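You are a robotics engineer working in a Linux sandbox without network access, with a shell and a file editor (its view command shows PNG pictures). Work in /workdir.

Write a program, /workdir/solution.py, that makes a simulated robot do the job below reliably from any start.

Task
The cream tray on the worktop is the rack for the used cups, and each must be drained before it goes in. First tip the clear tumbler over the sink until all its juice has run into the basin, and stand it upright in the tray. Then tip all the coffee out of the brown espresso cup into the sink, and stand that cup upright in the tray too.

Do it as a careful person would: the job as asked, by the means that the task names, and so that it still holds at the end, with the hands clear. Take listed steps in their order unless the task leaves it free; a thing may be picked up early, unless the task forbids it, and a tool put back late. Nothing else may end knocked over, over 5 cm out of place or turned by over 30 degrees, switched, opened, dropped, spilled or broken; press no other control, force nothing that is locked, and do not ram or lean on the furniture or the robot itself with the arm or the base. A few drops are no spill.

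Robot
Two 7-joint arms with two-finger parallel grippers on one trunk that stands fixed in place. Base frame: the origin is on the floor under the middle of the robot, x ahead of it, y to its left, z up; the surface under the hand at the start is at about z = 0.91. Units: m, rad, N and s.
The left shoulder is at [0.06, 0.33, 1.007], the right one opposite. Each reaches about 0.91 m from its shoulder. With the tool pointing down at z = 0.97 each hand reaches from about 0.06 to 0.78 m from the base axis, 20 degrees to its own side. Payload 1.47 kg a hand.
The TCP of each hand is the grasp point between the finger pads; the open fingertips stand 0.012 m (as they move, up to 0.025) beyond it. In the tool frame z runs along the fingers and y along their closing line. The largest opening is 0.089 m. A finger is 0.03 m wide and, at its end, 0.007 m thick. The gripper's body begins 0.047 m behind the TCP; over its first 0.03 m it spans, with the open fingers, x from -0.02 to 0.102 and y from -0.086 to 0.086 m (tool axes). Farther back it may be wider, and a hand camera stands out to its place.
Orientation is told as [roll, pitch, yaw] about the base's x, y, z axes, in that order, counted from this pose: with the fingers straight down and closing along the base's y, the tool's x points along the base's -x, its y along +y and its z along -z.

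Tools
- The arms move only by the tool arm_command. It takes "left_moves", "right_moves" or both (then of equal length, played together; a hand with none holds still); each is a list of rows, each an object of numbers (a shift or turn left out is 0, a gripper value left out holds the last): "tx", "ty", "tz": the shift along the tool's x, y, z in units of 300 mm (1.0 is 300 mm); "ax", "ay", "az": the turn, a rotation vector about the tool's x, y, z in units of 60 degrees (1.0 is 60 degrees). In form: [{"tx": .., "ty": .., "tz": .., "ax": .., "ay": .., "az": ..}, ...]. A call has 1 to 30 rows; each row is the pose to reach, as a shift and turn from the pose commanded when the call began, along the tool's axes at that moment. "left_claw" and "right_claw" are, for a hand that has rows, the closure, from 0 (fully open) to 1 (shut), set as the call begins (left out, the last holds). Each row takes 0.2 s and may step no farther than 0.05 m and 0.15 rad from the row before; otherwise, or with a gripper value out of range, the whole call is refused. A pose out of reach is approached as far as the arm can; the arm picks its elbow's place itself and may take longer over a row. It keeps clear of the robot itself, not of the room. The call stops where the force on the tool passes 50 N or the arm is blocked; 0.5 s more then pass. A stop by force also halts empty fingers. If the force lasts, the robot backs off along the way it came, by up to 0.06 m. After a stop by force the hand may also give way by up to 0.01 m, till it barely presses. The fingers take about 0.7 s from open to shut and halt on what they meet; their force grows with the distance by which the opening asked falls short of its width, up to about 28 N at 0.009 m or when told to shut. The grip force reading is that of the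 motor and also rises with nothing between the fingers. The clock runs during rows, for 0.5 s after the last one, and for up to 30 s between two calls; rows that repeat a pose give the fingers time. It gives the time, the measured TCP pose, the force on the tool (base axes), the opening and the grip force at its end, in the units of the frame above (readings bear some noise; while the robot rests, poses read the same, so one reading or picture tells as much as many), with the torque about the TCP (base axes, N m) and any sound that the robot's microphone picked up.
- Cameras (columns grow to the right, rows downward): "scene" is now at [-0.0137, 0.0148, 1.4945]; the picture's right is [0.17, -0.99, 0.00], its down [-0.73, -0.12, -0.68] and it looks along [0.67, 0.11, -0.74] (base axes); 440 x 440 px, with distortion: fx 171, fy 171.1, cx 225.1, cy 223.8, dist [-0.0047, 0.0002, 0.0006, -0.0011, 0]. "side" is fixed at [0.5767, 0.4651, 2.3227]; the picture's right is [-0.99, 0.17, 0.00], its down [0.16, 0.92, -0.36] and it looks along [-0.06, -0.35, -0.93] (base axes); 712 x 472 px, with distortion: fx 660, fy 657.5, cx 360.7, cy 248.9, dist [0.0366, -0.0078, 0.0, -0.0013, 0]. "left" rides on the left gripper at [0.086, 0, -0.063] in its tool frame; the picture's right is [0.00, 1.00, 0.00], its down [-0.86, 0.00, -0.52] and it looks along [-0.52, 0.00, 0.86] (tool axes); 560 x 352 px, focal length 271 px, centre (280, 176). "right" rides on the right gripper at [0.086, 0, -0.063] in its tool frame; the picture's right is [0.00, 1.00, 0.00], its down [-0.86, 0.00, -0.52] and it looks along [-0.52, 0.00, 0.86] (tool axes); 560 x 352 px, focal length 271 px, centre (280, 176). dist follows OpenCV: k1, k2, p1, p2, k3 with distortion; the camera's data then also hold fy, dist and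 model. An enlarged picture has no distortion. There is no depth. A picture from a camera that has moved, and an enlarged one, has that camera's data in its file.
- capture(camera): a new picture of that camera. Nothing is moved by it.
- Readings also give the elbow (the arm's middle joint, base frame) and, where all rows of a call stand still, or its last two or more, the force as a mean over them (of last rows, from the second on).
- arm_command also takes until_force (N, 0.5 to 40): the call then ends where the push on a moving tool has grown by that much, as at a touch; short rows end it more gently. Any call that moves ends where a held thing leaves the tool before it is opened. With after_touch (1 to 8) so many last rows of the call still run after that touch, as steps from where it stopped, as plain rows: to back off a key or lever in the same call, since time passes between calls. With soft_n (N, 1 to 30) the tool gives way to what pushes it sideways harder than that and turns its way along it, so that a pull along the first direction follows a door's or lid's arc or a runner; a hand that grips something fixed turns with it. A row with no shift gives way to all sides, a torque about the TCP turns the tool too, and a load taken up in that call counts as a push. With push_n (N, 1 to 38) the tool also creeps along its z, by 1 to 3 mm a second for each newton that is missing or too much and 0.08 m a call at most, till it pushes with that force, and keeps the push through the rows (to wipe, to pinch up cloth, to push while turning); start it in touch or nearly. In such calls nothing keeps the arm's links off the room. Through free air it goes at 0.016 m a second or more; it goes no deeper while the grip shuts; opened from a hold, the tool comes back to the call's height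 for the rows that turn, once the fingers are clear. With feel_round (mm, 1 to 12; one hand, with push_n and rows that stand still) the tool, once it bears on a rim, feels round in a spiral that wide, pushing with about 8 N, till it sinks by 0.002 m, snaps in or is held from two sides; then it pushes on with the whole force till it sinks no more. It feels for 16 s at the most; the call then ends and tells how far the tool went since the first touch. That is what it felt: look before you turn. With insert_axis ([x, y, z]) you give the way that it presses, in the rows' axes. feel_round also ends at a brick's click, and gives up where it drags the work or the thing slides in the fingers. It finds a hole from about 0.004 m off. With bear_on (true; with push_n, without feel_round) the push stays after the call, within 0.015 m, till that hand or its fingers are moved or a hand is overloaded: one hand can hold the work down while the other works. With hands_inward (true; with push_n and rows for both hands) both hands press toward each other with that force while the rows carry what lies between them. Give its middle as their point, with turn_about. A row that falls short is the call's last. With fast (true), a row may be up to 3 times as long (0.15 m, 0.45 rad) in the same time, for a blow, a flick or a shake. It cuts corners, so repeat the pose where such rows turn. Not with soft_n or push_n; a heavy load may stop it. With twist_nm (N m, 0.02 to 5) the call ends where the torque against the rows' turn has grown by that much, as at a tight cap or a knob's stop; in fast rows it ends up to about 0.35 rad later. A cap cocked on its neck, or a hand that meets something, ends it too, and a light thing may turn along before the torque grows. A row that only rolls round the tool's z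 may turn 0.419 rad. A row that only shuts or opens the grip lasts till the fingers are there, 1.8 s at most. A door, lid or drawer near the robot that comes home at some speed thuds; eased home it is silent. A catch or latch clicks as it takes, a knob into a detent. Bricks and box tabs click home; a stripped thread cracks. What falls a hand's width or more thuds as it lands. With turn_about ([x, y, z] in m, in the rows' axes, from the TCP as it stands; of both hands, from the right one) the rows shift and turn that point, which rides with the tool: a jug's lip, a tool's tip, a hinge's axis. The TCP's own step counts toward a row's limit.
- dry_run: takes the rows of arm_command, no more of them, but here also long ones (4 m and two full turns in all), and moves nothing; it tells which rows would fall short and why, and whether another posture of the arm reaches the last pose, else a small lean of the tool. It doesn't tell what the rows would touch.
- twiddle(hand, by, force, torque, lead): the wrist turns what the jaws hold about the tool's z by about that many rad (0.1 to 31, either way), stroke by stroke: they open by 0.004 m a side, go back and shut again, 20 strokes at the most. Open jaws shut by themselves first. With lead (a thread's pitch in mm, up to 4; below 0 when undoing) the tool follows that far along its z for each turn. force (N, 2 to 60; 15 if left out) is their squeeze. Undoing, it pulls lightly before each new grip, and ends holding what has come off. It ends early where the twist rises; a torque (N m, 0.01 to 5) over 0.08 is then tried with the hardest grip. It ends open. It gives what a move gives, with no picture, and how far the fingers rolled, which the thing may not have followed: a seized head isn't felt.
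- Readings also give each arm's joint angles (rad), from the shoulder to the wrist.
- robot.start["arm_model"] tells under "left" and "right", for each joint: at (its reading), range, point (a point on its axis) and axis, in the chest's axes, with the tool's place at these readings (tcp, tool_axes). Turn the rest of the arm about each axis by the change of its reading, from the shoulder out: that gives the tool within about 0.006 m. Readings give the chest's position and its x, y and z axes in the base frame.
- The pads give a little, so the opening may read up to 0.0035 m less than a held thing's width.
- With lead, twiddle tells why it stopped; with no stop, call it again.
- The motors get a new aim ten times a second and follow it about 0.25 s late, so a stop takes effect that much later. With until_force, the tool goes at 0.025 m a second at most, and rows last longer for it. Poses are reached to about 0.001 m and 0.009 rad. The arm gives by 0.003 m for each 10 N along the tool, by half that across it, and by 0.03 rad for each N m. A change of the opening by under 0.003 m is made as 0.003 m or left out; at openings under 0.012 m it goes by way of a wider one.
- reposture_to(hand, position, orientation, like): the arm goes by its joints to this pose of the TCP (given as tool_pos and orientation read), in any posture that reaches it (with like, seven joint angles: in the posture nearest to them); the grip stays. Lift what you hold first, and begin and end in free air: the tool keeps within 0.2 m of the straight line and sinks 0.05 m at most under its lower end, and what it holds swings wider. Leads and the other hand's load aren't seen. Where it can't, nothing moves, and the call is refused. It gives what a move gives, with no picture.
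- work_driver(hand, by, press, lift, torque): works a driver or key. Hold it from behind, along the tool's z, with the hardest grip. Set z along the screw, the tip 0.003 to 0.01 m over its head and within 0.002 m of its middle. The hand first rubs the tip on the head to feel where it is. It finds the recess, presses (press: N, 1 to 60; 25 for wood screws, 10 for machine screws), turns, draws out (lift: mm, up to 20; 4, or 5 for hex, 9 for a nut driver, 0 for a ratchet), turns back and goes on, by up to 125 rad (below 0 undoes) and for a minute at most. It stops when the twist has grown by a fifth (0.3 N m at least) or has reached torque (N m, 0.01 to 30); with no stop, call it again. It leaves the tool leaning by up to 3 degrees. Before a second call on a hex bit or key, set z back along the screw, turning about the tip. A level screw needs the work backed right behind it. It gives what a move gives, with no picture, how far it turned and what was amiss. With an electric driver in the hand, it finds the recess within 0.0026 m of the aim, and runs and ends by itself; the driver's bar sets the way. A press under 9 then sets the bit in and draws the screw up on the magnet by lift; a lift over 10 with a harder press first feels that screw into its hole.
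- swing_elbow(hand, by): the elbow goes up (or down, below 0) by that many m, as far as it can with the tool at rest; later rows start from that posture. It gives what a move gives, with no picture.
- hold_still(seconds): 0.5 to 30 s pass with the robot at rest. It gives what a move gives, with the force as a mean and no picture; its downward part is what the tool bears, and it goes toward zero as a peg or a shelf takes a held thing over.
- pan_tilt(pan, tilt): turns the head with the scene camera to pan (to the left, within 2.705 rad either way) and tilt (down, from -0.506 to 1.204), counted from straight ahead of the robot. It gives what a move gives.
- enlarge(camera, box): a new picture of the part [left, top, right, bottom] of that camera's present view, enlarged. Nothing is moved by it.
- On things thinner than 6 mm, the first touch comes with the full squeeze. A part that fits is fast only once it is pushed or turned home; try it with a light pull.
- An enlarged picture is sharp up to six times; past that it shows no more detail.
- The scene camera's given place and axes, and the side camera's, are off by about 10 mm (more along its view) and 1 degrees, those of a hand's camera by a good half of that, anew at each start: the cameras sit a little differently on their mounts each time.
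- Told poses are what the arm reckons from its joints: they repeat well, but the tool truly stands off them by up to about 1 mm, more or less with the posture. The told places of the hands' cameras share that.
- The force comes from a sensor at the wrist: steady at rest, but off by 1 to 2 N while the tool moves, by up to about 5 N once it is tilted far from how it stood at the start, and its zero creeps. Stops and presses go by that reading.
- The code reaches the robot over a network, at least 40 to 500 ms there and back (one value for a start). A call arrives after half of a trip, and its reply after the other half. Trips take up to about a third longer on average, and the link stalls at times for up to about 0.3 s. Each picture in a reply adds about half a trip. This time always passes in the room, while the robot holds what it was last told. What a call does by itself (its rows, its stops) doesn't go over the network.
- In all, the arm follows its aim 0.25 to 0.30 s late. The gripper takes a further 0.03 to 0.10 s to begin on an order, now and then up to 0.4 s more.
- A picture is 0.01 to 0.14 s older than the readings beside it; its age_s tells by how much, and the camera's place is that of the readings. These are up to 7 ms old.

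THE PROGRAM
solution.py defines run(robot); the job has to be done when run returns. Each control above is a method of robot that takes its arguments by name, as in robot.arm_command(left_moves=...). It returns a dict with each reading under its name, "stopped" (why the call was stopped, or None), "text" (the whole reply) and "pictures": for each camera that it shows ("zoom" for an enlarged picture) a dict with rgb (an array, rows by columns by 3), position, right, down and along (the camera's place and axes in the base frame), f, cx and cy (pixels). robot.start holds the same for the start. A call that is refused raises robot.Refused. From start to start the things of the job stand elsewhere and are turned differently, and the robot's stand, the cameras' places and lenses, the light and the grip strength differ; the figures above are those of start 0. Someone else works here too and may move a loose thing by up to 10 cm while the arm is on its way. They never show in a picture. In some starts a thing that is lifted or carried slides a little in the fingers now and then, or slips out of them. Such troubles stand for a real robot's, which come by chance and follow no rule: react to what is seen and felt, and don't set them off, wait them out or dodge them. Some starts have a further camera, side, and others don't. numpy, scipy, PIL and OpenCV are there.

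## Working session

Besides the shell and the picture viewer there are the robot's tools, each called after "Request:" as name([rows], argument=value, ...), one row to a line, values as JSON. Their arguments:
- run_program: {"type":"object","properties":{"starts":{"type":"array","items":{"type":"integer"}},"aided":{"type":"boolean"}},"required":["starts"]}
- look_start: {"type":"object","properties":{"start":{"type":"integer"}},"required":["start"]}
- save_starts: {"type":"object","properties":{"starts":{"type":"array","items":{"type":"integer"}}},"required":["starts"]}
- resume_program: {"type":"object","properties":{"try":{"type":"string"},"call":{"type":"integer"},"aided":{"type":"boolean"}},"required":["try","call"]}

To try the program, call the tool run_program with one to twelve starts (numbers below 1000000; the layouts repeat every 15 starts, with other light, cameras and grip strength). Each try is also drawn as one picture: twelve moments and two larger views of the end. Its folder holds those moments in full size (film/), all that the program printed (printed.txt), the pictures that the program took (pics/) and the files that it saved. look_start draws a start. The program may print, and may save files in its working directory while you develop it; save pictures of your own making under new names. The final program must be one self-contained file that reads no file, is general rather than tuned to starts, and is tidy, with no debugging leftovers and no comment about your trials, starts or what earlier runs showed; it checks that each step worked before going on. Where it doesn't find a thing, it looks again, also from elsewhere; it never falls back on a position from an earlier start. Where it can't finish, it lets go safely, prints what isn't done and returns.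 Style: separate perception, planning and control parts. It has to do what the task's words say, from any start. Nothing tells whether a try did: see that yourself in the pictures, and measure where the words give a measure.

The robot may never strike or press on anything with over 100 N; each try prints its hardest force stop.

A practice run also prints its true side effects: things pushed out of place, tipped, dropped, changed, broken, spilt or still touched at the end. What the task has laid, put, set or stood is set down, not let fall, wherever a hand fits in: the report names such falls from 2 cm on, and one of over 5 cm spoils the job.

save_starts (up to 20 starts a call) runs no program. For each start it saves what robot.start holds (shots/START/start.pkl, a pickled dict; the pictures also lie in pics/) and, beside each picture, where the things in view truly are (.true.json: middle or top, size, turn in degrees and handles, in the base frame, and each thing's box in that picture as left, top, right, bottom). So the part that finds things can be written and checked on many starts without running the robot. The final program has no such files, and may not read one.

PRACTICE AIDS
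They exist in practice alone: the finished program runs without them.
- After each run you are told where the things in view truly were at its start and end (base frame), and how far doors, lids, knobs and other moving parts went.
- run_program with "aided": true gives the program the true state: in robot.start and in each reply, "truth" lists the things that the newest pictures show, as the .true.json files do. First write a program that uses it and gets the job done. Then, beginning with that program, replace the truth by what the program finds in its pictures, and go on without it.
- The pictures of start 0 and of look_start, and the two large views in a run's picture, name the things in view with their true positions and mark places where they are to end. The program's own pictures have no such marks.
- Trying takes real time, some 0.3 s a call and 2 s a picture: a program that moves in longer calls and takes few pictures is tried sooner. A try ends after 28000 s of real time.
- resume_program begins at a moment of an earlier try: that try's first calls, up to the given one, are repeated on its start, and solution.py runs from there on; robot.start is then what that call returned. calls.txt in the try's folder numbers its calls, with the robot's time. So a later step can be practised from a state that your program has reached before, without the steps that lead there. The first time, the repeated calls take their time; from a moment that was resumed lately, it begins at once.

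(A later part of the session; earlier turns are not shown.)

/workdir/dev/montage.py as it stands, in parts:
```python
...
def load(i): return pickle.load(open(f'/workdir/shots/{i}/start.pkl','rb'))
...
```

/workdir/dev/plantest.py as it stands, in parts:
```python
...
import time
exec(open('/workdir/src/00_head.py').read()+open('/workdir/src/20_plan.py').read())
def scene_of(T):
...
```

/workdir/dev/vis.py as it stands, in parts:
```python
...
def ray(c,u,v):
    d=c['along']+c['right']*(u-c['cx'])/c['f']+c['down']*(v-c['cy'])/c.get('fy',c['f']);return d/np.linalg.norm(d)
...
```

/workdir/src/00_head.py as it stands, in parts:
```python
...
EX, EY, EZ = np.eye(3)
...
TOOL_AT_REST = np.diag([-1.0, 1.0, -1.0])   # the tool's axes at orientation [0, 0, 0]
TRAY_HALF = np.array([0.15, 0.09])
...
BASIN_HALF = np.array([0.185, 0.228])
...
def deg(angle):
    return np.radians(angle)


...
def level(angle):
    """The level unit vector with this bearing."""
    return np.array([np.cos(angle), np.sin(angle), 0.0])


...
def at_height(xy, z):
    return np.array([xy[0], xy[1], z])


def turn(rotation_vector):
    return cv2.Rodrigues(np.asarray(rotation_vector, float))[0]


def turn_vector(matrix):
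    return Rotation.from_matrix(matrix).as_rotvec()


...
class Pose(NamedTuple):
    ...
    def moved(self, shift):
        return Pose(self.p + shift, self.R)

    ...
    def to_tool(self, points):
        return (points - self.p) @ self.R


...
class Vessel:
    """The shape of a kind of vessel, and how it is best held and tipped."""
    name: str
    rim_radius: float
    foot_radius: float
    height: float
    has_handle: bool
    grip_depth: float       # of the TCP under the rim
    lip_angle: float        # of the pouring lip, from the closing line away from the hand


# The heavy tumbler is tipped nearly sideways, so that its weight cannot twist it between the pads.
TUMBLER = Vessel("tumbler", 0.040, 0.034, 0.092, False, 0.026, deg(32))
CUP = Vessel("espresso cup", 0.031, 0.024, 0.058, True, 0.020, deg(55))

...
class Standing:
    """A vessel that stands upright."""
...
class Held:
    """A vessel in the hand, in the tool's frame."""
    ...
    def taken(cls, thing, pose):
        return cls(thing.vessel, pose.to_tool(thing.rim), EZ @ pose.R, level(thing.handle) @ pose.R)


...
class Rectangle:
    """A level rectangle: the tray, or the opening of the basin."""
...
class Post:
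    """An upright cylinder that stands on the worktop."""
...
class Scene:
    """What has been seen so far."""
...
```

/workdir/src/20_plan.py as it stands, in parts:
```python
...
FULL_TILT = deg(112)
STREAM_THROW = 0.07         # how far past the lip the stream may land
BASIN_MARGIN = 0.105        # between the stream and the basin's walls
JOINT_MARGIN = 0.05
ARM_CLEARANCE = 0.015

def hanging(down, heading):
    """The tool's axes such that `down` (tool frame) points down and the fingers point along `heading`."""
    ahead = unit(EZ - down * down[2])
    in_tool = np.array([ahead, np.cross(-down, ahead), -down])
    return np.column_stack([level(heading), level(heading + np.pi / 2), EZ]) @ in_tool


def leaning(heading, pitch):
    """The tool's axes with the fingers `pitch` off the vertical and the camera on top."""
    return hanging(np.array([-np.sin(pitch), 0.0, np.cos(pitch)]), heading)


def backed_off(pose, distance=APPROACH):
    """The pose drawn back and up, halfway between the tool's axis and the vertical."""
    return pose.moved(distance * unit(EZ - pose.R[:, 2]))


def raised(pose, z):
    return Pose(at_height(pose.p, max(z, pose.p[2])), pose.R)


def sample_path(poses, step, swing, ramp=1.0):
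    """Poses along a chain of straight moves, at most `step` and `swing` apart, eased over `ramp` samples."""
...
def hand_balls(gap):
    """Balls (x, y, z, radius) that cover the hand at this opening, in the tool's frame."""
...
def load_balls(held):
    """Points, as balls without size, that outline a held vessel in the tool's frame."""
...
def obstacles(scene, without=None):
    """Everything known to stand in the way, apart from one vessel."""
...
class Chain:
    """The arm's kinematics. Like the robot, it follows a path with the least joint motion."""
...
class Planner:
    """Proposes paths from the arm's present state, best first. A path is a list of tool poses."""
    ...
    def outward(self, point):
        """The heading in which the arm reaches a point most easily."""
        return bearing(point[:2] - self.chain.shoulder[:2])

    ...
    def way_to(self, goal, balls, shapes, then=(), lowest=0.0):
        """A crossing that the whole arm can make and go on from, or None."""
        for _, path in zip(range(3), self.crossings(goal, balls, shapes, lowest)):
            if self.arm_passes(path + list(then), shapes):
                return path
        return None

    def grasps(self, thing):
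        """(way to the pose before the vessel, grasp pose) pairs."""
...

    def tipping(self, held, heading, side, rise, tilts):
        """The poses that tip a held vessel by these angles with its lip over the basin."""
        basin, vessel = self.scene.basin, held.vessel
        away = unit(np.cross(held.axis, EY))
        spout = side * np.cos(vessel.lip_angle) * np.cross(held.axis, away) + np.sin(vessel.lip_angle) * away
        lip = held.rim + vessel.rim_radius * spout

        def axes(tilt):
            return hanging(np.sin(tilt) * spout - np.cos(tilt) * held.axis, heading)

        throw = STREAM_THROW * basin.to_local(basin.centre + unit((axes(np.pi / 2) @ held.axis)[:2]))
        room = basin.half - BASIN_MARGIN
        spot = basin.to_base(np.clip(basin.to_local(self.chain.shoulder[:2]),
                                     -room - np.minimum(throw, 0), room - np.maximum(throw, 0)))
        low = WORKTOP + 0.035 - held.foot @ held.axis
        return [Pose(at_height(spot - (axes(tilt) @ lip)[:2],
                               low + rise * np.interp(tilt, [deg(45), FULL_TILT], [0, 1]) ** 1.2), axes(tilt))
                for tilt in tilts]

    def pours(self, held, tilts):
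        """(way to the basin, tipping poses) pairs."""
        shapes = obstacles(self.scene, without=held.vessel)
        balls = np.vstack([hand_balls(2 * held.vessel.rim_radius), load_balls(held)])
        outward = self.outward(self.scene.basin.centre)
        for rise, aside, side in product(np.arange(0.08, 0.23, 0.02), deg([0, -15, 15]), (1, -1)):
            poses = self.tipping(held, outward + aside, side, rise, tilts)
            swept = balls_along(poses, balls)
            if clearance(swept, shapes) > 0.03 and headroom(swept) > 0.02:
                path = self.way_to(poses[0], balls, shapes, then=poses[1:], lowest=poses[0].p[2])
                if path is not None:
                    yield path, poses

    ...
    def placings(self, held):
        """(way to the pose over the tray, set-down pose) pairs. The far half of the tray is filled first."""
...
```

```bash
cd /workdir; python3 - <<'E'
import re
p='src/00_head.py';s=open(p).read()
s=s.replace('''    lip_angle: float        # of the pouring lip, from the closing line away from the hand
''','').replace('''# The heavy tumbler is tipped nearly sideways, so that its weight cannot twist it between the pads.
''','').replace(', deg(32))',')').replace(', deg(55))',')').replace('and how it is best held and tipped','and where it is best held')
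open(p,'w').write(s)
p='src/20_plan.py';s=open(p).read()
s=s.replace('''STREAM_THROW = 0.07         # how far past the lip the stream may land
BASIN_MARGIN = 0.105        # between the stream and the basin's walls
JOINT_MARGIN = 0.05
''','''LIP_ANGLE = deg(35)         # of the pouring lip from the closing line: the stream just misses the
                            # lower finger, and the vessel's weight hardly twists it between the pads
STREAM_THROW = 0.045        # how far past the lip the stream may come down
BASIN_MARGINS = (0.10, 0.08)
JOINT_MARGIN = 0.08
''').replace('vessel.lip_angle','LIP_ANGLE').replace('room = basin.half - BASIN_MARGIN','room = basin.half - margin').replace('def tipping(self, held, heading, side, rise, tilts)','def tipping(self, held, heading, side, margin, rise, tilts)')
s=s.replace('''for rise, aside, side in product(np.arange(0.08, 0.23, 0.02), deg([0, -15, 15]), (1, -1)):
            poses = self.tipping(held, outward + aside, side, rise, tilts)''','''for rise, margin, aside, side in product(np.arange(0.09, 0.23, 0.03), BASIN_MARGINS, deg([0, -15, 15]), (1, -1)):
            poses = self.tipping(held, outward + aside, side, margin, rise, tilts)''')
open(p,'w').write(s)
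E
python3 dev/plantest.py; python3 - <<'E'
import sys;sys.path.insert(0,'/workdir/dev')
from vis import *
L=[r for t,r,a,b in pickle.load(open('/workdir/runs/003_start0/log.pkl','rb'))][:1]
c=json.load(open('/workdir/runs/005_start0/pics/038_left.json'));c={k:np.array(v) for k,v in c.items()}
for u,v in ((198*560/440,140*560/440),(205*560/440,135*560/440)):
    d=ray(c,u,v);print(c['position']+d*(0.75-c['position'][2])/d[2])
E
```

```text
0 | h  -0 p 45 d26 j4 3.07 pour z1.07/3 h  50 p 84 z1.10 s1 put z1.07/4 h  10 p 45 [60  0] 0.6s | h   8 p 45 d20 j4 2.54 pour z0.98/3 h  50 p 84 z1.07 s1 put z1.04/3 h  -7 p 45 [-75   0] 0.5s
1 | h  15 p 45 d26 j4 2.85 pour z1.04/3 h  47 p 84 z1.10 s1 put z1.07/3 h  17 p 45 [60  0] 0.5s | h  82 p 45 d20 j4 2.35 pour z0.98/4 h  47 p 84 z1.07 s-1 put z1.04/4 h   6 p 45 [-60  20] 0.6s
2 | h  16 p 45 d26 j4 3.03 pour z1.07/3 h  48 p 84 z1.10 s-1 put z1.07/3 h  26 p 45 [-60   0] 0.5s | h  40 p 45 d20 j4 2.83 pour z0.98/3 h  48 p 84 z1.07 s-1 put z1.04/4 h  16 p 45 [60 20] 0.6s
3 | h   2 p 45 d26 j4 3.07 pour z1.07/3 h  50 p 84 z1.10 s1 put z1.07/3 h  23 p 45 [60  0] 0.6s | h  49 p 45 d20 j4 2.63 pour z0.98/3 h  50 p 84 z1.07 s1 put z1.04/3 h  40 p 45 [-75   0] 0.5s
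4 | h  36 p 45 d26 j4 3.01 pour z1.07/3 h  50 p 84 z1.10 s1 put z1.07/3 h  14 p 45 [60  0] 0.5s | h -28 p 45 d20 j4 2.01 pour z0.98/3 h  50 p 84 z1.07 s1 put z1.04/4 h  -8 p 45 [-60  20] 0.5s
5 | h -14 p 45 d22 j4 2.66 pour z1.05/3 h  48 p 84 z1.11 s1 put z1.07/3 h   5 p 45 [60  0] 0.5s | h  33 p 45 d20 j4 2.47 pour z0.98/3 h  48 p 84 z1.07 s1 put z1.04/3 h -12 p 45 [-75   0] 0.6s
6 | h  -1 p 45 d26 j4 3.05 pour z1.07/3 h  48 p 84 z1.10 s1 put z1.07/3 h   8 p 45 [60  0] 0.5s | h  88 p 45 d20 j4 2.30 pour z0.98/4 h  48 p 84 z1.07 s1 put z1.04/3 h  -7 p 45 [-75   0] 0.6s
7 | h  17 p 45 d26 j4 2.93 pour z1.04/3 h  48 p 84 z1.10 s1 put z1.07/3 h  27 p 45 [-60   0] 0.5s | h  77 p 45 d20 j4 2.83 pour z0.98/4 h  48 p 84 z1.07 s-1 put z1.07/3 h   7 p 45 [60  0] 0.6s
8 | h  19 p 45 d26 j4 3.03 pour z1.07/3 h  45 p 84 z1.10 s1 put z1.07/3 h   9 p 45 [60  0] 0.5s | h  68 p 45 d20 j4 2.53 pour z0.98/3 h  45 p 84 z1.07 s1 put z1.04/3 h   0 p 45 [-75   0] 0.6s
9 | h  23 p 45 d26 j4 2.70 pour z1.07/3 h  50 p 84 z1.10 s1 put z1.07/3 h  21 p 45 [60  0] 0.5s | h  33 p 45 d20 j4 2.50 pour z0.98/3 h  50 p 84 z1.07 s1 put z1.04/4 h   1 p 45 [-60  20] 0.6s
10 | h  39 p 45 d26 j4 3.01 pour z1.01/3 h  45 p 84 z1.10 s-1 put z1.07/3 h   1 p 45 [-60   0] 0.5s | h  19 p 45 d20 j4 2.91 pour z0.98/3 h  45 p 84 z1.07 s1 put z1.04/3 h   2 p 45 [75  0] 0.6s
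11 | h  20 p 45 d26 j4 3.05 pour z1.07/3 h  50 p 84 z1.10 s1 put z1.07/3 h  12 p 45 [60  0] 0.5s | h  30 p 45 d20 j4 2.82 pour z0.98/3 h  50 p 84 z1.07 s1 put z1.04/3 h  21 p 45 [-75   0] 0.6s
12 | h  38 p 45 d26 j4 3.01 pour z1.04/3 h  50 p 84 z1.10 s1 put z1.07/3 h   6 p 45 [-60   0] 0.5s | h -25 p 45 d20 j4 1.74 pour z0.98/3 h  50 p 84 z1.07 s1 put z1.04/3 h  -5 p 45 [75  0] 0.6s
13 | h  26 p 45 d26 j4 2.94 pour z1.07/3 h  62 p 84 z1.10 s-1 put z1.07/3 h  27 p 45 [-60   0] 0.7s | h  38 p 45 d20 j4 2.45 pour z0.98/3 h  47 p 84 z1.07 s1 put z1.04/4 h  -1 p 45 [60  0] 0.6s
14 | h  21 p 45 d26 j4 2.71 pour z1.01/3 h  48 p 84 z1.10 s1 put z1.07/3 h   2 p 45 [-60   0] 0.5s | h  38 p 45 d20 j4 2.70 pour z1.01/3 h  48 p 84 z1.07 s1 put z1.04/3 h   5 p 45 [75  0] 0.6s
[0.53893264 0.13567652 0.75      ]
[0.53844763 0.17080181 0.75      ]
```

```bash
cd /workdir; df -h . | tail -1; cat > dev/aided.py <<'E'
import pickle
LOG=[]
def things(r):
    T={}
    for t in r['truth']:
        n=t['name']
        if n=='espresso cup': n='white' if abs(t['yaw']-90)<0.6 and t['centre'][1]<-0.3 and t['centre'][0]<0.52 else 'cup'
        T[n]=t
    return T
def pose_of(r,h): return Pose(np.array(r[h+'_tool_pos']),Rotation.from_euler('xyz',r[h+'_orientation']).as_matrix()@TOOL_AT_REST)
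def rows(a,poses):
    return [dict(zip(('tx','ty','tz','ax','ay','az'),map(float,[*(a.to_tool(p.p)/0.3),*(turn_vector(a.R.T@p.R)/deg(60))]))) for p in poses]
class J:
    def __init__(s,robot):
        s.robot=robot;s.r=robot.start;s.scene=Scene();s.T={}
        s.chain=Chain(s.r['arm_model']['right'],Pose(np.array(s.r['chest position']),np.array(s.r['chest axes']).T))
        s.upd(robot.start)
    def upd(s,r):
        T=things(r);s.T.update(T);sc=s.scene
        if 'sink bowl' in T:
            sk=np.array(T['sink bowl']['centre'][:2]);sc.basin=Rectangle(sk,0.,BASIN_HALF)
            sc.clutter.update({'kettle':Post(sk+[0.037,-0.835],0.1,0.25),'soap':Post(sk+[0.207,-0.35],0.05,0.18)})
        if 'bread tray' in T: sc.tray=Rectangle(np.array(T['bread tray']['centre'][:2]),deg(T['bread tray']['yaw']),TRAY_HALF)
        if 'tumbler' in T: sc.vessels[TUMBLER]=Standing(TUMBLER,np.array(T['tumbler']['centre'])-0.046*EZ)
        if 'cup' in T:
            y=deg(T['cup']['yaw']);sc.vessels[CUP]=Standing(CUP,np.array(T['cup']['centre'])-0.029*EZ-0.01*level(y),y)
        if 'white' in T: sc.clutter['white']=Post(np.array(T['white']['centre'][:2])-[0,.01],0.051,0.06)
    @property
    def pose(s): return pose_of(s.r,'right')
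    def plan(s): return Planner(s.chain,s.scene,s.pose,np.array(s.r['right_joint angles']))
    def snap(s,tag,cam='right'):
        r=s.robot.capture(camera=cam);s.upd(r);p=dict(r['pictures'][cam]);p['png']=cv2.imencode('.png',p.pop('rgb'))[1]
        LOG.append(dict(tag=tag,cam=cam,pic=p,read={k:v for k,v in s.r.items() if k not in('pictures','truth')},truth=things(r)))
        print('  snap',tag,[(k,v['centre'],v['tilt'],v['yaw']) for k,v in things(r).items() if k in('tumbler','cup','bread tray','white')])
    def play(s,poses,tag='',**kw):
        for i in range(0,len(poses),30):
            ch=poses[i:i+30];s.r=r=s.robot.arm_command(right_moves=rows(s.pose,ch),**kw)
            e=np.linalg.norm(s.pose.p-ch[-1].p)
            print(tag,'t',r['time'],r['right_tool_pos'],'e%.4f'%e,'q',np.round(r['right_joint angles'],2).tolist(),'F',r['right_wrist_force'],'g',r['right_finger_gap'],r['right_grip_force'],r['stopped'] or '', [l for l in r['text'].split('\n') if 'sound' in l or 'heard' in l] or '')
            if r['stopped']: break
    def go(s,path,tag='',step=0.04,swing=0.12,**kw): s.play(sample_path([s.pose]+path,step,swing,3),tag,**kw)
    def pick(s,gen,then):
        for k,(path,x) in zip(range(6),gen):
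            full=path+then(x)
            d=s.robot.dry_run(right_moves=rows(s.pose,full[:30]))
            if 'every row is in reach' in d['text']: return path,x
            print('DRY',d['text'])
        raise RuntimeError('no plan')
    def run(s):
        lp=pose_of(s.r,'left');rp=s.pose
        front=Pose(np.array([0.38,-0.22,1.24]),leaning(0,deg(35)))
        L=sample_path([lp,Pose(np.array([0.27,0.52,1.27]),lp.R)],0.04,0.12,3)
        R=sample_path([rp,Pose(front.p,rp.R)],0.04,0.12,3);n=max(len(L),len(R));L+=L[-1:]*(n-len(L));R+=R[-1:]*(n-len(R))
        s.r=s.robot.arm_command(left_moves=rows(lp,L),right_moves=rows(rp,R));s.snap('left','left');s.snap('s0')
        s.go([Pose(front.p,rp.R@turn(EZ*np.pi/2)),Pose(front.p,rp.R@turn(EZ*3.1))],'flip',swing=0.3)
        s.go([front]);s.snap('front')
        s.go([Pose(np.array([0.50,-0.22,1.21]),leaning(0,deg(46)))]);s.snap('back')
        for v in (TUMBLER,CUP):
          for attempt in range(3):
            if v is CUP or attempt: s.go([raised(s.pose,1.12),Pose(np.array([0.42,-0.15,1.2]),leaning(0,deg(38)))]);s.snap('front2')
            for k in range(3):
                th=s.scene.vessels[v]
                path,g=s.pick(s.plan().grasps(th),lambda g:[g]);s.go(path,'pre');s.snap('pre_'+v.name)
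                if np.linalg.norm(th.foot-s.scene.vessels[v].foot)<0.002: break
                print('MOVED')
            s.go([g],'at',step=0.02);s.snap('at_'+v.name)
            s.play([s.pose]*4,'shut',right_claw=1);s.snap('shut_'+v.name)
            held=Held.taken(th,s.pose);s.go([s.pose.moved(0.03*EZ)],'lift',step=0.015);s.snap('lift_'+v.name)
            if s.r['right_finger_gap']<0.04 or s.r['stopped']: print('LOST');s.play([s.pose]*4,'open',right_claw=0);continue
            tilts=np.r_[np.arange(0,42,6),np.arange(42,112.1,3.5)];tilts=deg(tilts)
            path,ps=s.pick(s.plan().pours(held,tilts),lambda ps:ps[2::3]);s.go(path,'carry',step=0.03);s.snap('over_'+v.name)
            if s.r['right_finger_gap']<0.04 or s.r['stopped']: print('LOST');s.snap('lost','scene');s.play([s.pose]*4,'open',right_claw=0);continue
            s.play(ps[1:],'tip');s.snap('tipped_'+v.name);s.snap('tipped_'+v.name,'left');s.play([s.pose]*5,'hold')
            s.go(ps[::-1][1:],'untip');s.snap('drained_'+v.name)
            tr=s.scene.tray;h=s.plan().outward(tr.centre);look=Pose(at_height(tr.centre,1.14)-0.15*level(h),hanging(-held.axis,h))
            path=s.plan().way_to(look,np.vstack([hand_balls(0.08),load_balls(held)]),obstacles(s.scene,v));s.go(path,'look',step=0.035);s.snap('look_'+v.name)
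            if s.r['right_finger_gap']<0.04 or s.r['stopped']: print('LOST');s.snap('lost','scene');s.play([s.pose]*4,'open',right_claw=0);continue
            path,p=s.pick(s.plan().placings(held),lambda p:[p]);s.go(path,'hover',step=0.03);s.snap('hover_'+v.name)
            s.go([p.moved(0.02*EZ)],'near',step=0.015)
            s.play(sample_path([s.pose,p.moved(-0.01*EZ)],0.002,0.1),'touch',until_force=3);print('expected',p.p);s.snap('down_'+v.name)
            s.play([s.pose]*4,'open',right_claw=0);s.go([backed_off(s.pose)],'off',step=0.02);s.snap('put_'+v.name);break
        s.go([raised(s.pose,1.15),Pose(np.array([0.50,-0.22,1.21]),leaning(0,deg(46)))]);s.snap('end')
def run(robot):
    try: J(robot).run()
    finally: pickle.dump(LOG,open('log.pkl','wb'))
E
cat src/00_head.py src/20_plan.py dev/aided.py > solution.py
```

```text
/dev/vda        252G  1.6G   80G   2% /
```

Request:
run_program(starts=[1,2,5], aided=true)

```text
start 1: the program crashed; ended at 32 s after 21 calls; force stops 0; side effects: water glass is still touched; picture: runs/006_start1/film.png
truly, at the start (base frame, m): tumbler middle [0.48, -0.219, 0.956], turned 174.0 degrees; sink bowl middle [0.684, 0.35, 0.752], turned -90.0 degrees; bread tray middle [0.654, -0.208, 0.93], turned 86.0 degrees; espresso cup middle [0.457, 0.022, 0.939], turned -76.0 degrees; espresso cup middle [0.47, -0.438, 0.939], turned 90.0 degrees
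truly, at the end (base frame, m): tumbler middle [0.653, 0.189, 0.962], turned -159.0 degrees; sink bowl middle [0.684, 0.35, 0.752], turned -90.0 degrees; bread tray middle [0.654, -0.208, 0.93], turned 86.0 degrees; espresso cup middle [0.457, 0.022, 0.939], turned -76.0 degrees; tap lever middle [0.917, 0.29, 0.982], turned to -0.0 degrees (shut 0.0, open 40.0); soap dispenser pump middle [0.89, 0.01, 1.068], slid to -0.0 (shut 0.0, open 0.013); tap spout middle [0.839, 0.35, 1.182], turned to 0.0 degrees (shut 0.0, open 60.0); soap dispenser middle [0.89, 0.0, 0.978], turned -90.0 degrees
truly, parts that move: kettle lid turns from 0 (shut) to 82 (open) degrees: -0 at the start, -0 to -0 on the way, -0 at the end; kettle switch turns from 0 (shut) to 14 (open) degrees: 0 at the start, 0 to 0 on the way, 0 at the end; top drawer slides from 0 (shut) to 475 (open) mm: 0 at the start, 0 to 0 on the way, 0 at the end; second drawer slides from 0 (shut) to 475 (open) mm: 0 at the start, 0 to 0 on the way, 0 at the end; tap lever turns from 0 (shut) to 40 (open) degrees: -0 at the start, -0 to -0 on the way, -0 at the end; soap dispenser pump slides from 0 (shut) to 13 (open) mm: -0 at the start, -0 to -0 on the way, -0 at the end; tap spout turns from 0 (shut) to 60 (open) degrees: 0 at the start, 0 to 0 on the way, 0 at the end
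 -0.34, 2.79, -0.61, 0.37, 0.44] F [-0.6, -0.1, -0.6] g 0.0889 0.1  
  snap pre_tumbler [('tumbler', [0.48, -0.219, 0.956], 0, 174.0), ('bread tray', [0.654, -0.208, 0.93], 0, 86.0), ('cup', [0.457, 0.022, 0.939], 0, -76.0), ('white', [0.47, -0.438, 0.939], 0, 90.0)]
at t 19.1 [0.4762, -0.2204, 0.9755] e0.0006 q [0.4, -0.48, -0.3, 2.82, -0.71, 0.01, 0.53] F [-0.4, -0.3, -0.3] g 0.0889 0.0  
  snap at_tumbler [('tumbler', [0.48, -0.219, 0.956], 0, 174.0), ('bread tray', [0.654, -0.208, 0.93], 0, 86.0), ('cup', [0.457, 0.022, 0.939], 0, -76.0), ('white', [0.47, -0.438, 0.939], 0, 90.0)]
shut t 21.8 [0.4759, -0.2205, 0.976] e0.0006 q [0.4, -0.48, -0.3, 2.82, -0.71, 0.01, 0.53] F [-0.2, -0.2, -0.3] g 0.0775 26.6  
  snap shut_tumbler [('tumbler', [0.48, -0.219, 0.956], 0, 173.0), ('bread tray', [0.654, -0.208, 0.93], 0, 86.0), ('cup', [0.457, 0.022, 0.939], 0, -76.0), ('white', [0.47, -0.438, 0.939], 0, 90.0)]
lift t 24.9 [0.4764, -0.2202, 1.0054] e0.0008 q [0.51, -0.58, -0.36, 2.78, -0.65, 0.16, 0.47] F [-0.4, 0.0, -0.6] g 0.078 27.0  
  snap lift_tumbler [('tumbler', [0.481, -0.219, 0.958], 0, 168.0), ('bread tray', [0.654, -0.208, 0.93], 0, 86.0), ('cup', [0.457, 0.022, 0.939], 0, -76.0), ('white', [0.47, -0.438, 0.939], 0, 90.0)]
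carry t 31.1 [0.6492, 0.1855, 1.0108] e0.0005 q [0.87, 0.64, -0.2, 1.38, 0.46, 0.38, -0.43] F [-0.2, 0.2, -3.0] g 0.078 26.5  
  snap over_tumbler [('tumbler', [0.653, 0.189, 0.962], 2, -159.0), ('bread tray', [0.654, -0.208, 0.93], 0, 86.0), ('cup', [0.457, 0.022, 0.939], 0, -76.0)]
Traceback (most recent call last):
  File "solution.py", line 593, in run
    try: J(robot).run()
         ~~~~~~~~~~~~^^
  File "solution.py", line 582, in run
    s.play(ps[1:],'tip');s.snap('tipped_'+v.name);s.snap('tipped_'+v.name,'left');s.play([s.pose]*5,'hold')
    ~~~~~~^^^^^^^^^^^^^^
  File "solution.py", line 546, in play
    ch=poses[i:i+30];s.r=r=s.robot.arm_command(right_moves=rows(s.pose,ch),**kw)
                           ~~~~~~~~~~~~~~~~~~~^^^^^^^^^^^^^^^^^^^^^^^^^^^^^^^^^^
Refused: row 2 steps farther than a row can; nothing moved

start 2: the program crashed; ended at 29 s after 21 calls; force stops 0; side effects: water glass is still touched; picture: runs/006_start2/film.png
truly, at the start (base frame, m): tumbler middle [0.403, -0.235, 0.956], turned 114.0 degrees; sink bowl middle [0.633, 0.3, 0.752], turned -90.0 degrees; bread tray middle [0.625, -0.103, 0.932], turned -108.0 degrees; espresso cup middle [0.378, -0.063, 0.939], turned -131.0 degrees; espresso cup middle [0.357, -0.411, 0.939], turned 90.0 degrees; kettle lid middle [0.671, -0.535, 1.125], turned to -0.0 degrees (shut 0.0, open 82.0); kettle middle [0.67, -0.563, 1.024], turned -90.0 degrees; kettle switch middle [0.574, -0.587, 0.948], turned to 0.0 degrees (shut 0.0, open 14.0)
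truly, at the end (base frame, m): tumbler middle [0.524, 0.23, 0.993], turned 131.0 degrees; sink bowl middle [0.633, 0.3, 0.752], turned -90.0 degrees; bread tray middle [0.625, -0.103, 0.932], turned -108.0 degrees; espresso cup middle [0.378, -0.063, 0.939], turned -131.0 degrees; tap spout middle [0.789, 0.3, 1.182], turned to 0.0 degrees (shut 0.0, open 60.0); tap lever middle [0.867, 0.241, 0.982], turned to -0.0 degrees (shut 0.0, open 40.0); soap dispenser pump middle [0.84, -0.04, 1.068], slid to -0.0 (shut 0.0, open 0.013); soap dispenser middle [0.84, -0.05, 0.978], turned -90.0 degrees; plug middle [0.861, 0.49, 0.926], turned -90.0 degrees
truly, parts that move: kettle lid turns from 0 (shut) to 82 (open) degrees: -0 at the start, -0 to -0 on the way, -0 at the end; kettle switch turns from 0 (shut) to 14 (open) degrees: 0 at the start, 0 to 0 on the way, 0 at the end; soap dispenser pump slides from 0 (shut) to 13 (open) mm: -0 at the start, -0 to -0 on the way, -0 at the end; top drawer slides from 0 (shut) to 475 (open) mm: 0 at the start, 0 to 0 on the way, 0 at the end; second drawer slides from 0 (shut) to 475 (open) mm: 0 at the start, 0 to 0 on the way, 0 at the end; tap spout turns from 0 (shut) to 60 (open) degrees: 0 at the start, 0 to 0 on the way, 0 at the end; tap lever turns from 0 (shut) to 40 (open) degrees: -0 at the start, -0 to -0 on the way, -0 at the end
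 0.58] F [0.2, -0.4, 0.2] g 0.0888 0.0  
  snap pre_tumbler [('tumbler', [0.403, -0.235, 0.956], 0, 114.0), ('bread tray', [0.625, -0.103, 0.932], 1, -108.0), ('cup', [0.378, -0.063, 0.939], 0, -131.0), ('white', [0.357, -0.411, 0.939], 0, 90.0)]
at t 17.7 [0.399, -0.2357, 0.9756] e0.0006 q [0.67, -1.01, -0.61, 3.0, -1.12, 0.43, 0.74] F [0.2, -0.4, 0.1] g 0.0888 0.0  
  snap at_tumbler [('tumbler', [0.403, -0.235, 0.956], 0, 114.0), ('bread tray', [0.625, -0.103, 0.932], 1, -108.0), ('cup', [0.378, -0.063, 0.939], 0, -131.0), ('white', [0.357, -0.411, 0.939], 0, 90.0)]
shut t 19.9 [0.399, -0.236, 0.9761] e0.0006 q [0.67, -1.01, -0.61, 3.0, -1.12, 0.43, 0.74] F [0.0, -0.5, 0.3] g 0.0775 26.8  
  snap shut_tumbler [('tumbler', [0.403, -0.235, 0.956], 0, 114.0), ('bread tray', [0.625, -0.103, 0.932], 1, -108.0), ('cup', [0.378, -0.063, 0.939], 0, -131.0), ('white', [0.357, -0.411, 0.939], 0, 90.0)]
lift t 22.1 [0.3993, -0.2359, 1.0057] e0.0005 q [0.73, -1.09, -0.56, 2.95, -1.0, 0.55, 0.67] F [0.2, -0.5, -3.2] g 0.0775 26.9  
  snap lift_tumbler [('tumbler', [0.403, -0.235, 0.986], 0, 114.0), ('bread tray', [0.625, -0.103, 0.932], 1, -108.0), ('cup', [0.378, -0.063, 0.939], 0, -131.0), ('white', [0.357, -0.411, 0.939], 0, 90.0)]
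carry t 28.4 [0.5204, 0.2275, 1.0122] e0.0015 q [1.12, 0.44, -0.26, 1.68, -0.46, 0.32, 0.73] F [0.2, -0.3, -2.9] g 0.0775 26.2  
  snap over_tumbler [('tumbler', [0.524, 0.23, 0.993], 0, 131.0), ('bread tray', [0.625, -0.103, 0.932], 1, -108.0), ('cup', [0.378, -0.063, 0.939], 0, -131.0)]
Traceback (most recent call last):
  File "solution.py", line 593, in run
    try: J(robot).run()
         ~~~~~~~~~~~~^^
  File "solution.py", line 582, in run
    s.play(ps[1:],'tip');s.snap('tipped_'+v.name);s.snap('tipped_'+v.name,'left');s.play([s.pose]*5,'hold')
    ~~~~~~^^^^^^^^^^^^^^
  File "solution.py", line 546, in play
    ch=poses[i:i+30];s.r=r=s.robot.arm_command(right_moves=rows(s.pose,ch),**kw)
                           ~~~~~~~~~~~~~~~~~~~^^^^^^^^^^^^^^^^^^^^^^^^^^^^^^^^^^
Refused: row 2 steps farther than a row can; nothing moved

start 5: the program crashed; ended at 26 s after 21 calls; force stops 0; side effects: water glass is still touched; picture: runs/006_start5/film.png
truly, at the start (base frame, m): tumbler middle [0.511, -0.482, 0.956], turned 92.0 degrees; sink bowl middle [0.633, 0.3, 0.752], turned -90.0 degrees; bread tray middle [0.754, -0.251, 0.93], turned -9.0 degrees; espresso cup middle [0.534, -0.013, 0.939], turned 66.0 degrees; espresso cup middle [0.42, -0.454, 0.939], turned 90.0 degrees
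truly, at the end (base frame, m): tumbler middle [0.511, 0.222, 0.991], turned 154.0 degrees; sink bowl middle [0.633, 0.3, 0.752], turned -90.0 degrees; bread tray middle [0.754, -0.251, 0.93], turned -9.0 degrees; espresso cup middle [0.534, -0.013, 0.939], turned 66.0 degrees; tap spout middle [0.789, 0.3, 1.182], turned to 0.0 degrees (shut 0.0, open 60.0); tap lever middle [0.867, 0.241, 0.982], turned to -0.0 degrees (shut 0.0, open 40.0); soap dispenser pump middle [0.84, -0.04, 1.068], slid to -0.0 (shut 0.0, open 0.013); soap dispenser middle [0.84, -0.05, 0.978], turned -90.0 degrees
truly, parts that move: kettle lid turns from 0 (shut) to 82 (open) degrees: -0 at the start, -0 to -0 on the way, -0 at the end; soap dispenser pump slides from 0 (shut) to 13 (open) mm: -0 at the start, -0 to -0 on the way, -0 at the end; kettle switch turns from 0 (shut) to 14 (open) degrees: 0 at the start, 0 to 0 on the way, 0 at the end; top drawer slides from 0 (shut) to 475 (open) mm: 0 at the start, 0 to 0 on the way, 0 at the end; second drawer slides from 0 (shut) to 475 (open) mm: 0 at the start, 0 to 0 on the way, 0 at the end; tap spout turns from 0 (shut) to 60 (open) degrees: 0 at the start, 0 to 0 on the way, 0 at the end; tap lever turns from 0 (shut) to 40 (open) degrees: -0 at the start, -0 to -0 on the way, -0 at the end
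6, -0.74, -0.72, 2.63, -0.9, 0.43, 0.54] F [-0.2, -0.1, 0.2] g 0.0888 0.1  
  snap pre_tumbler [('tumbler', [0.511, -0.482, 0.956], 0, 92.0), ('bread tray', [0.754, -0.251, 0.93], 0, -9.0), ('cup', [0.534, -0.013, 0.939], 0, 66.0), ('white', [0.42, -0.454, 0.939], 0, 90.0)]
at t 15.8 [0.5074, -0.481, 0.9801] e0.0003 q [0.3, -0.39, -0.8, 2.63, -1.03, 0.05, 0.68] F [-0.4, 0.6, -0.1] g 0.0888 0.1  
  snap at_tumbler [('tumbler', [0.511, -0.482, 0.956], 0, 92.0), ('bread tray', [0.754, -0.251, 0.93], 0, -9.0), ('cup', [0.534, -0.013, 0.939], 0, 66.0), ('white', [0.42, -0.454, 0.939], 0, 90.0)]
shut t 17.5 [0.5075, -0.481, 0.9804] e0.0003 q [0.3, -0.39, -0.8, 2.63, -1.03, 0.05, 0.68] F [-0.2, -0.2, 0.2] g 0.0775 28.0  
  snap shut_tumbler [('tumbler', [0.511, -0.482, 0.956], 0, 92.0), ('bread tray', [0.754, -0.251, 0.93], 0, -9.0), ('cup', [0.534, -0.013, 0.939], 0, 66.0), ('white', [0.42, -0.454, 0.939], 0, 90.0)]
lift t 19.0 [0.5077, -0.4807, 1.0106] e0.0004 q [0.38, -0.52, -0.82, 2.6, -0.98, 0.21, 0.61] F [0.0, -0.1, -3.3] g 0.0775 26.9  
  snap lift_tumbler [('tumbler', [0.511, -0.481, 0.986], 0, 92.0), ('bread tray', [0.754, -0.251, 0.93], 0, -9.0), ('cup', [0.534, -0.013, 0.939], 0, 66.0), ('white', [0.42, -0.454, 0.939], 0, 90.0)]
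carry t 25.7 [0.5076, 0.2196, 1.0158] e0.0008 q [1.02, 0.36, -0.14, 1.8, 0.0, 0.19, 0.07] F [-0.1, 0.3, -3.0] g 0.0775 27.7  
  snap over_tumbler [('tumbler', [0.51, 0.222, 0.991], 0, 154.0), ('bread tray', [0.754, -0.251, 0.93], 0, -9.0), ('cup', [0.534, -0.013, 0.939], 0, 66.0)]
Traceback (most recent call last):
  File "solution.py", line 593, in run
    try: J(robot).run()
         ~~~~~~~~~~~~^^
  File "solution.py", line 582, in run
    s.play(ps[1:],'tip');s.snap('tipped_'+v.name);s.snap('tipped_'+v.name,'left');s.play([s.pose]*5,'hold')
    ~~~~~~^^^^^^^^^^^^^^
  File "solution.py", line 546, in play
    ch=poses[i:i+30];s.r=r=s.robot.arm_command(right_moves=rows(s.pose,ch),**kw)
                           ~~~~~~~~~~~~~~~~~~~^^^^^^^^^^^^^^^^^^^^^^^^^^^^^^^^^^
Refused: row 2 steps farther than a row can; nothing moved
```

```bash
cd /workdir && ls -la . src dev runs | head -100 && cat src/00_head.py
```

```text
.:
total 64
drwxr-xr-x  9 agent agent  4096 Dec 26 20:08 .
drwxr-xr-x 22 root  root   4096 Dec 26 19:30 ..
drwxr-xr-x  2 agent agent  4096 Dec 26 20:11 dev
drwxr-xr-x  2 agent agent  4096 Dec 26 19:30 pics
drwxr-xr-x  8 agent agent  4096 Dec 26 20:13 runs
drwxr-xr-x 37 agent agent  4096 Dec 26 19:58 shots
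-rw-r--r--  1 agent agent 27796 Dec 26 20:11 solution.py
drwxr-xr-x  2 agent agent  4096 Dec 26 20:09 src
drwxr-xr-x  3 agent agent  4096 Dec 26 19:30 start0
drwxr-xr-x  2 agent agent  4096 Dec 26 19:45 view

dev:
total 56
drwxr-xr-x 2 agent agent 4096 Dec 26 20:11 .
drwxr-xr-x 9 agent agent 4096 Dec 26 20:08 ..
-rw-r--r-- 1 agent agent 6185 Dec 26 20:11 aided.py
-rw-r--r-- 1 agent agent 2736 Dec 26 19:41 base.py
-rw-r--r-- 1 agent agent 1407 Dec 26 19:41 exp1.py
-rw-r--r-- 1 agent agent 1780 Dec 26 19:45 exp2.py
-rw-r--r-- 1 agent agent 3296 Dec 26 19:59 exp3.py
-rw-r--r-- 1 agent agent 1058 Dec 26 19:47 grid1.py
-rw-r--r-- 1 agent agent 1208 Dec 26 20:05 links.py
-rw-r--r-- 1 agent agent  974 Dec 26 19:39 montage.py
-rw-r--r-- 1 agent agent  323 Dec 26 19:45 mp.py
-rw-r--r-- 1 agent agent 2700 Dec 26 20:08 plantest.py
-rw-r--r-- 1 agent agent 1539 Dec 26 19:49 vis.py

runs:
total 32
drwxr-xr-x 8 agent agent 4096 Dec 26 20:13 .
drwxr-xr-x 9 agent agent 4096 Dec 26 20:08 ..
drwxr-xr-x 4 agent agent 4096 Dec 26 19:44 002_start0
drwxr-xr-x 4 agent agent 4096 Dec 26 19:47 003_start0
drwxr-xr-x 4 agent agent 4096 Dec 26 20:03 005_start0
drwxr-xr-x 4 agent agent 4096 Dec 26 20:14 006_start1
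drwxr-xr-x 4 agent agent 4096 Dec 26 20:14 006_start2
drwxr-xr-x 4 agent agent 4096 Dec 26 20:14 006_start5

src:
total 32
drwxr-xr-x 2 agent agent  4096 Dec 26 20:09 .
drwxr-xr-x 9 agent agent  4096 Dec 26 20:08 ..
-rw-r--r-- 1 agent agent  5273 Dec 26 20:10 00_head.py
-rw-r--r-- 1 agent agent 16338 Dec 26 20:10 20_plan.py
"""Drain a tumbler and an espresso cup into the sink and stand both in the tray.

The right arm does the job; the left one only stands aside. Each vessel is taken by its
sides with the hand leaning and its camera on top, so that the camera looks into the vessel.

Parts: shared geometry, perception (pictures -> things), planning (things -> hand paths)
and control (paths -> robot calls, with a check after every step).
Units are metres and radians, in the robot's base frame unless a name says otherwise.
"""
from dataclasses import dataclass, field, replace
from itertools import product
from typing import NamedTuple

import cv2
import numpy as np
from scipy import ndimage
from scipy.optimize import least_squares
from scipy.spatial.transform import Rotation

# ======================================================================================
# Shared geometry
# ======================================================================================

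EX, EY, EZ = np.eye(3)
WORKTOP = 0.91
OPEN_GAP = 0.089
TOOL_AT_REST = np.diag([-1.0, 1.0, -1.0])   # the tool's axes at orientation [0, 0, 0]

TRAY_HALF = np.array([0.15, 0.09])
TRAY_HEIGHT = 0.04
TRAY_WALL = 0.006
TRAY_FLOOR = WORKTOP + 0.005
BASIN_HALF = np.array([0.185, 0.228])
HANDLE_REACH = 0.051                         # from a cup's axis to the tip of its handle


def deg(angle):
    return np.radians(angle)


def unit(vector):
    return vector / np.linalg.norm(vector)


def level(angle):
    """The level unit vector with this bearing."""
    return np.array([np.cos(angle), np.sin(angle), 0.0])


def bearing(vector):
    return np.arctan2(vector[1], vector[0])


def wrap(angle):
    return (angle + np.pi) % (2 * np.pi) - np.pi


def at_height(xy, z):
    return np.array([xy[0], xy[1], z])


def turn(rotation_vector):
    return cv2.Rodrigues(np.asarray(rotation_vector, float))[0]


def turn_vector(matrix):
    return Rotation.from_matrix(matrix).as_rotvec()


def circle(centre, axis, radius, angles):
    """Points of a circle about an axis."""
    across = unit(np.cross(axis, EY if abs(axis[1]) < 0.9 else EX))
    spokes = np.outer(np.cos(angles), -across) + np.outer(np.sin(angles), np.cross(across, axis))
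    return centre + radius * spokes


def round_angles(count):
    return np.arange(count) * 2 * np.pi / count


class Pose(NamedTuple):
    p: np.ndarray
    R: np.ndarray

    def moved(self, shift):
        return Pose(self.p + shift, self.R)

    def to_base(self, points):
        return points @ self.R.T + self.p

    def to_tool(self, points):
        return (points - self.p) @ self.R


@dataclass(frozen=True)
class Vessel:
    """The shape of a kind of vessel, and where it is best held."""
    name: str
    rim_radius: float
    foot_radius: float
    height: float
    has_handle: bool
    grip_depth: float       # of the TCP under the rim


TUMBLER = Vessel("tumbler", 0.040, 0.034, 0.092, False, 0.026)
CUP = Vessel("espresso cup", 0.031, 0.024, 0.058, True, 0.020)


@dataclass(frozen=True)
class Standing:
    """A vessel that stands upright."""
    vessel: Vessel
    foot: np.ndarray        # the middle of its underside
    handle: float = 0.0     # the bearing of its handle

    @property
    def rim(self):
        return self.foot + self.vessel.height * EZ


@dataclass(frozen=True)
class Held:
    """A vessel in the hand, in the tool's frame."""
    vessel: Vessel
    rim: np.ndarray
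    axis: np.ndarray
    handle: np.ndarray

    @property
    def foot(self):
        return self.rim - self.vessel.height * self.axis

    @classmethod
    def taken(cls, thing, pose):
        return cls(thing.vessel, pose.to_tool(thing.rim), EZ @ pose.R, level(thing.handle) @ pose.R)


@dataclass(frozen=True)
class Rectangle:
    """A level rectangle: the tray, or the opening of the basin."""
    centre: np.ndarray
    yaw: float
    half: np.ndarray

    def to_base(self, local):
        return local @ turn(self.yaw * EZ)[:2, :2].T + self.centre

    def to_local(self, xy):
        return (xy - self.centre) @ turn(self.yaw * EZ)[:2, :2]

    def margin(self, xy):
        """How far inside its outline points lie."""
        return np.min(self.half - np.abs(self.to_local(xy)), axis=-1)


@dataclass(frozen=True)
class Post:
    """An upright cylinder that stands on the worktop."""
    centre: np.ndarray
    radius: float
    height: float

    def distance(self, points):
        aside = np.linalg.norm(points[..., :2] - self.centre, axis=-1) - self.radius
        above = points[..., 2] - WORKTOP - self.height
        return np.hypot(np.maximum(aside, 0), np.maximum(above, 0)) + np.minimum(np.maximum(aside, above), 0)


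@dataclass(frozen=True)
class Block:
    """A box that is turned only about the vertical."""
    centre: np.ndarray
    yaw: float
    half: np.ndarray

    def distance(self, points):
        beyond = np.abs((points - self.centre) @ turn(self.yaw * EZ)) - self.half
        return np.linalg.norm(np.maximum(beyond, 0), axis=-1) + np.minimum(beyond.max(axis=-1), 0)


@dataclass
class Scene:
    """What has been seen so far."""
    basin: Rectangle = None
    tray: Rectangle = None
    vessels: dict = field(default_factory=dict)     # Vessel -> Standing
    clutter: dict = field(default_factory=dict)     # name -> Post
```

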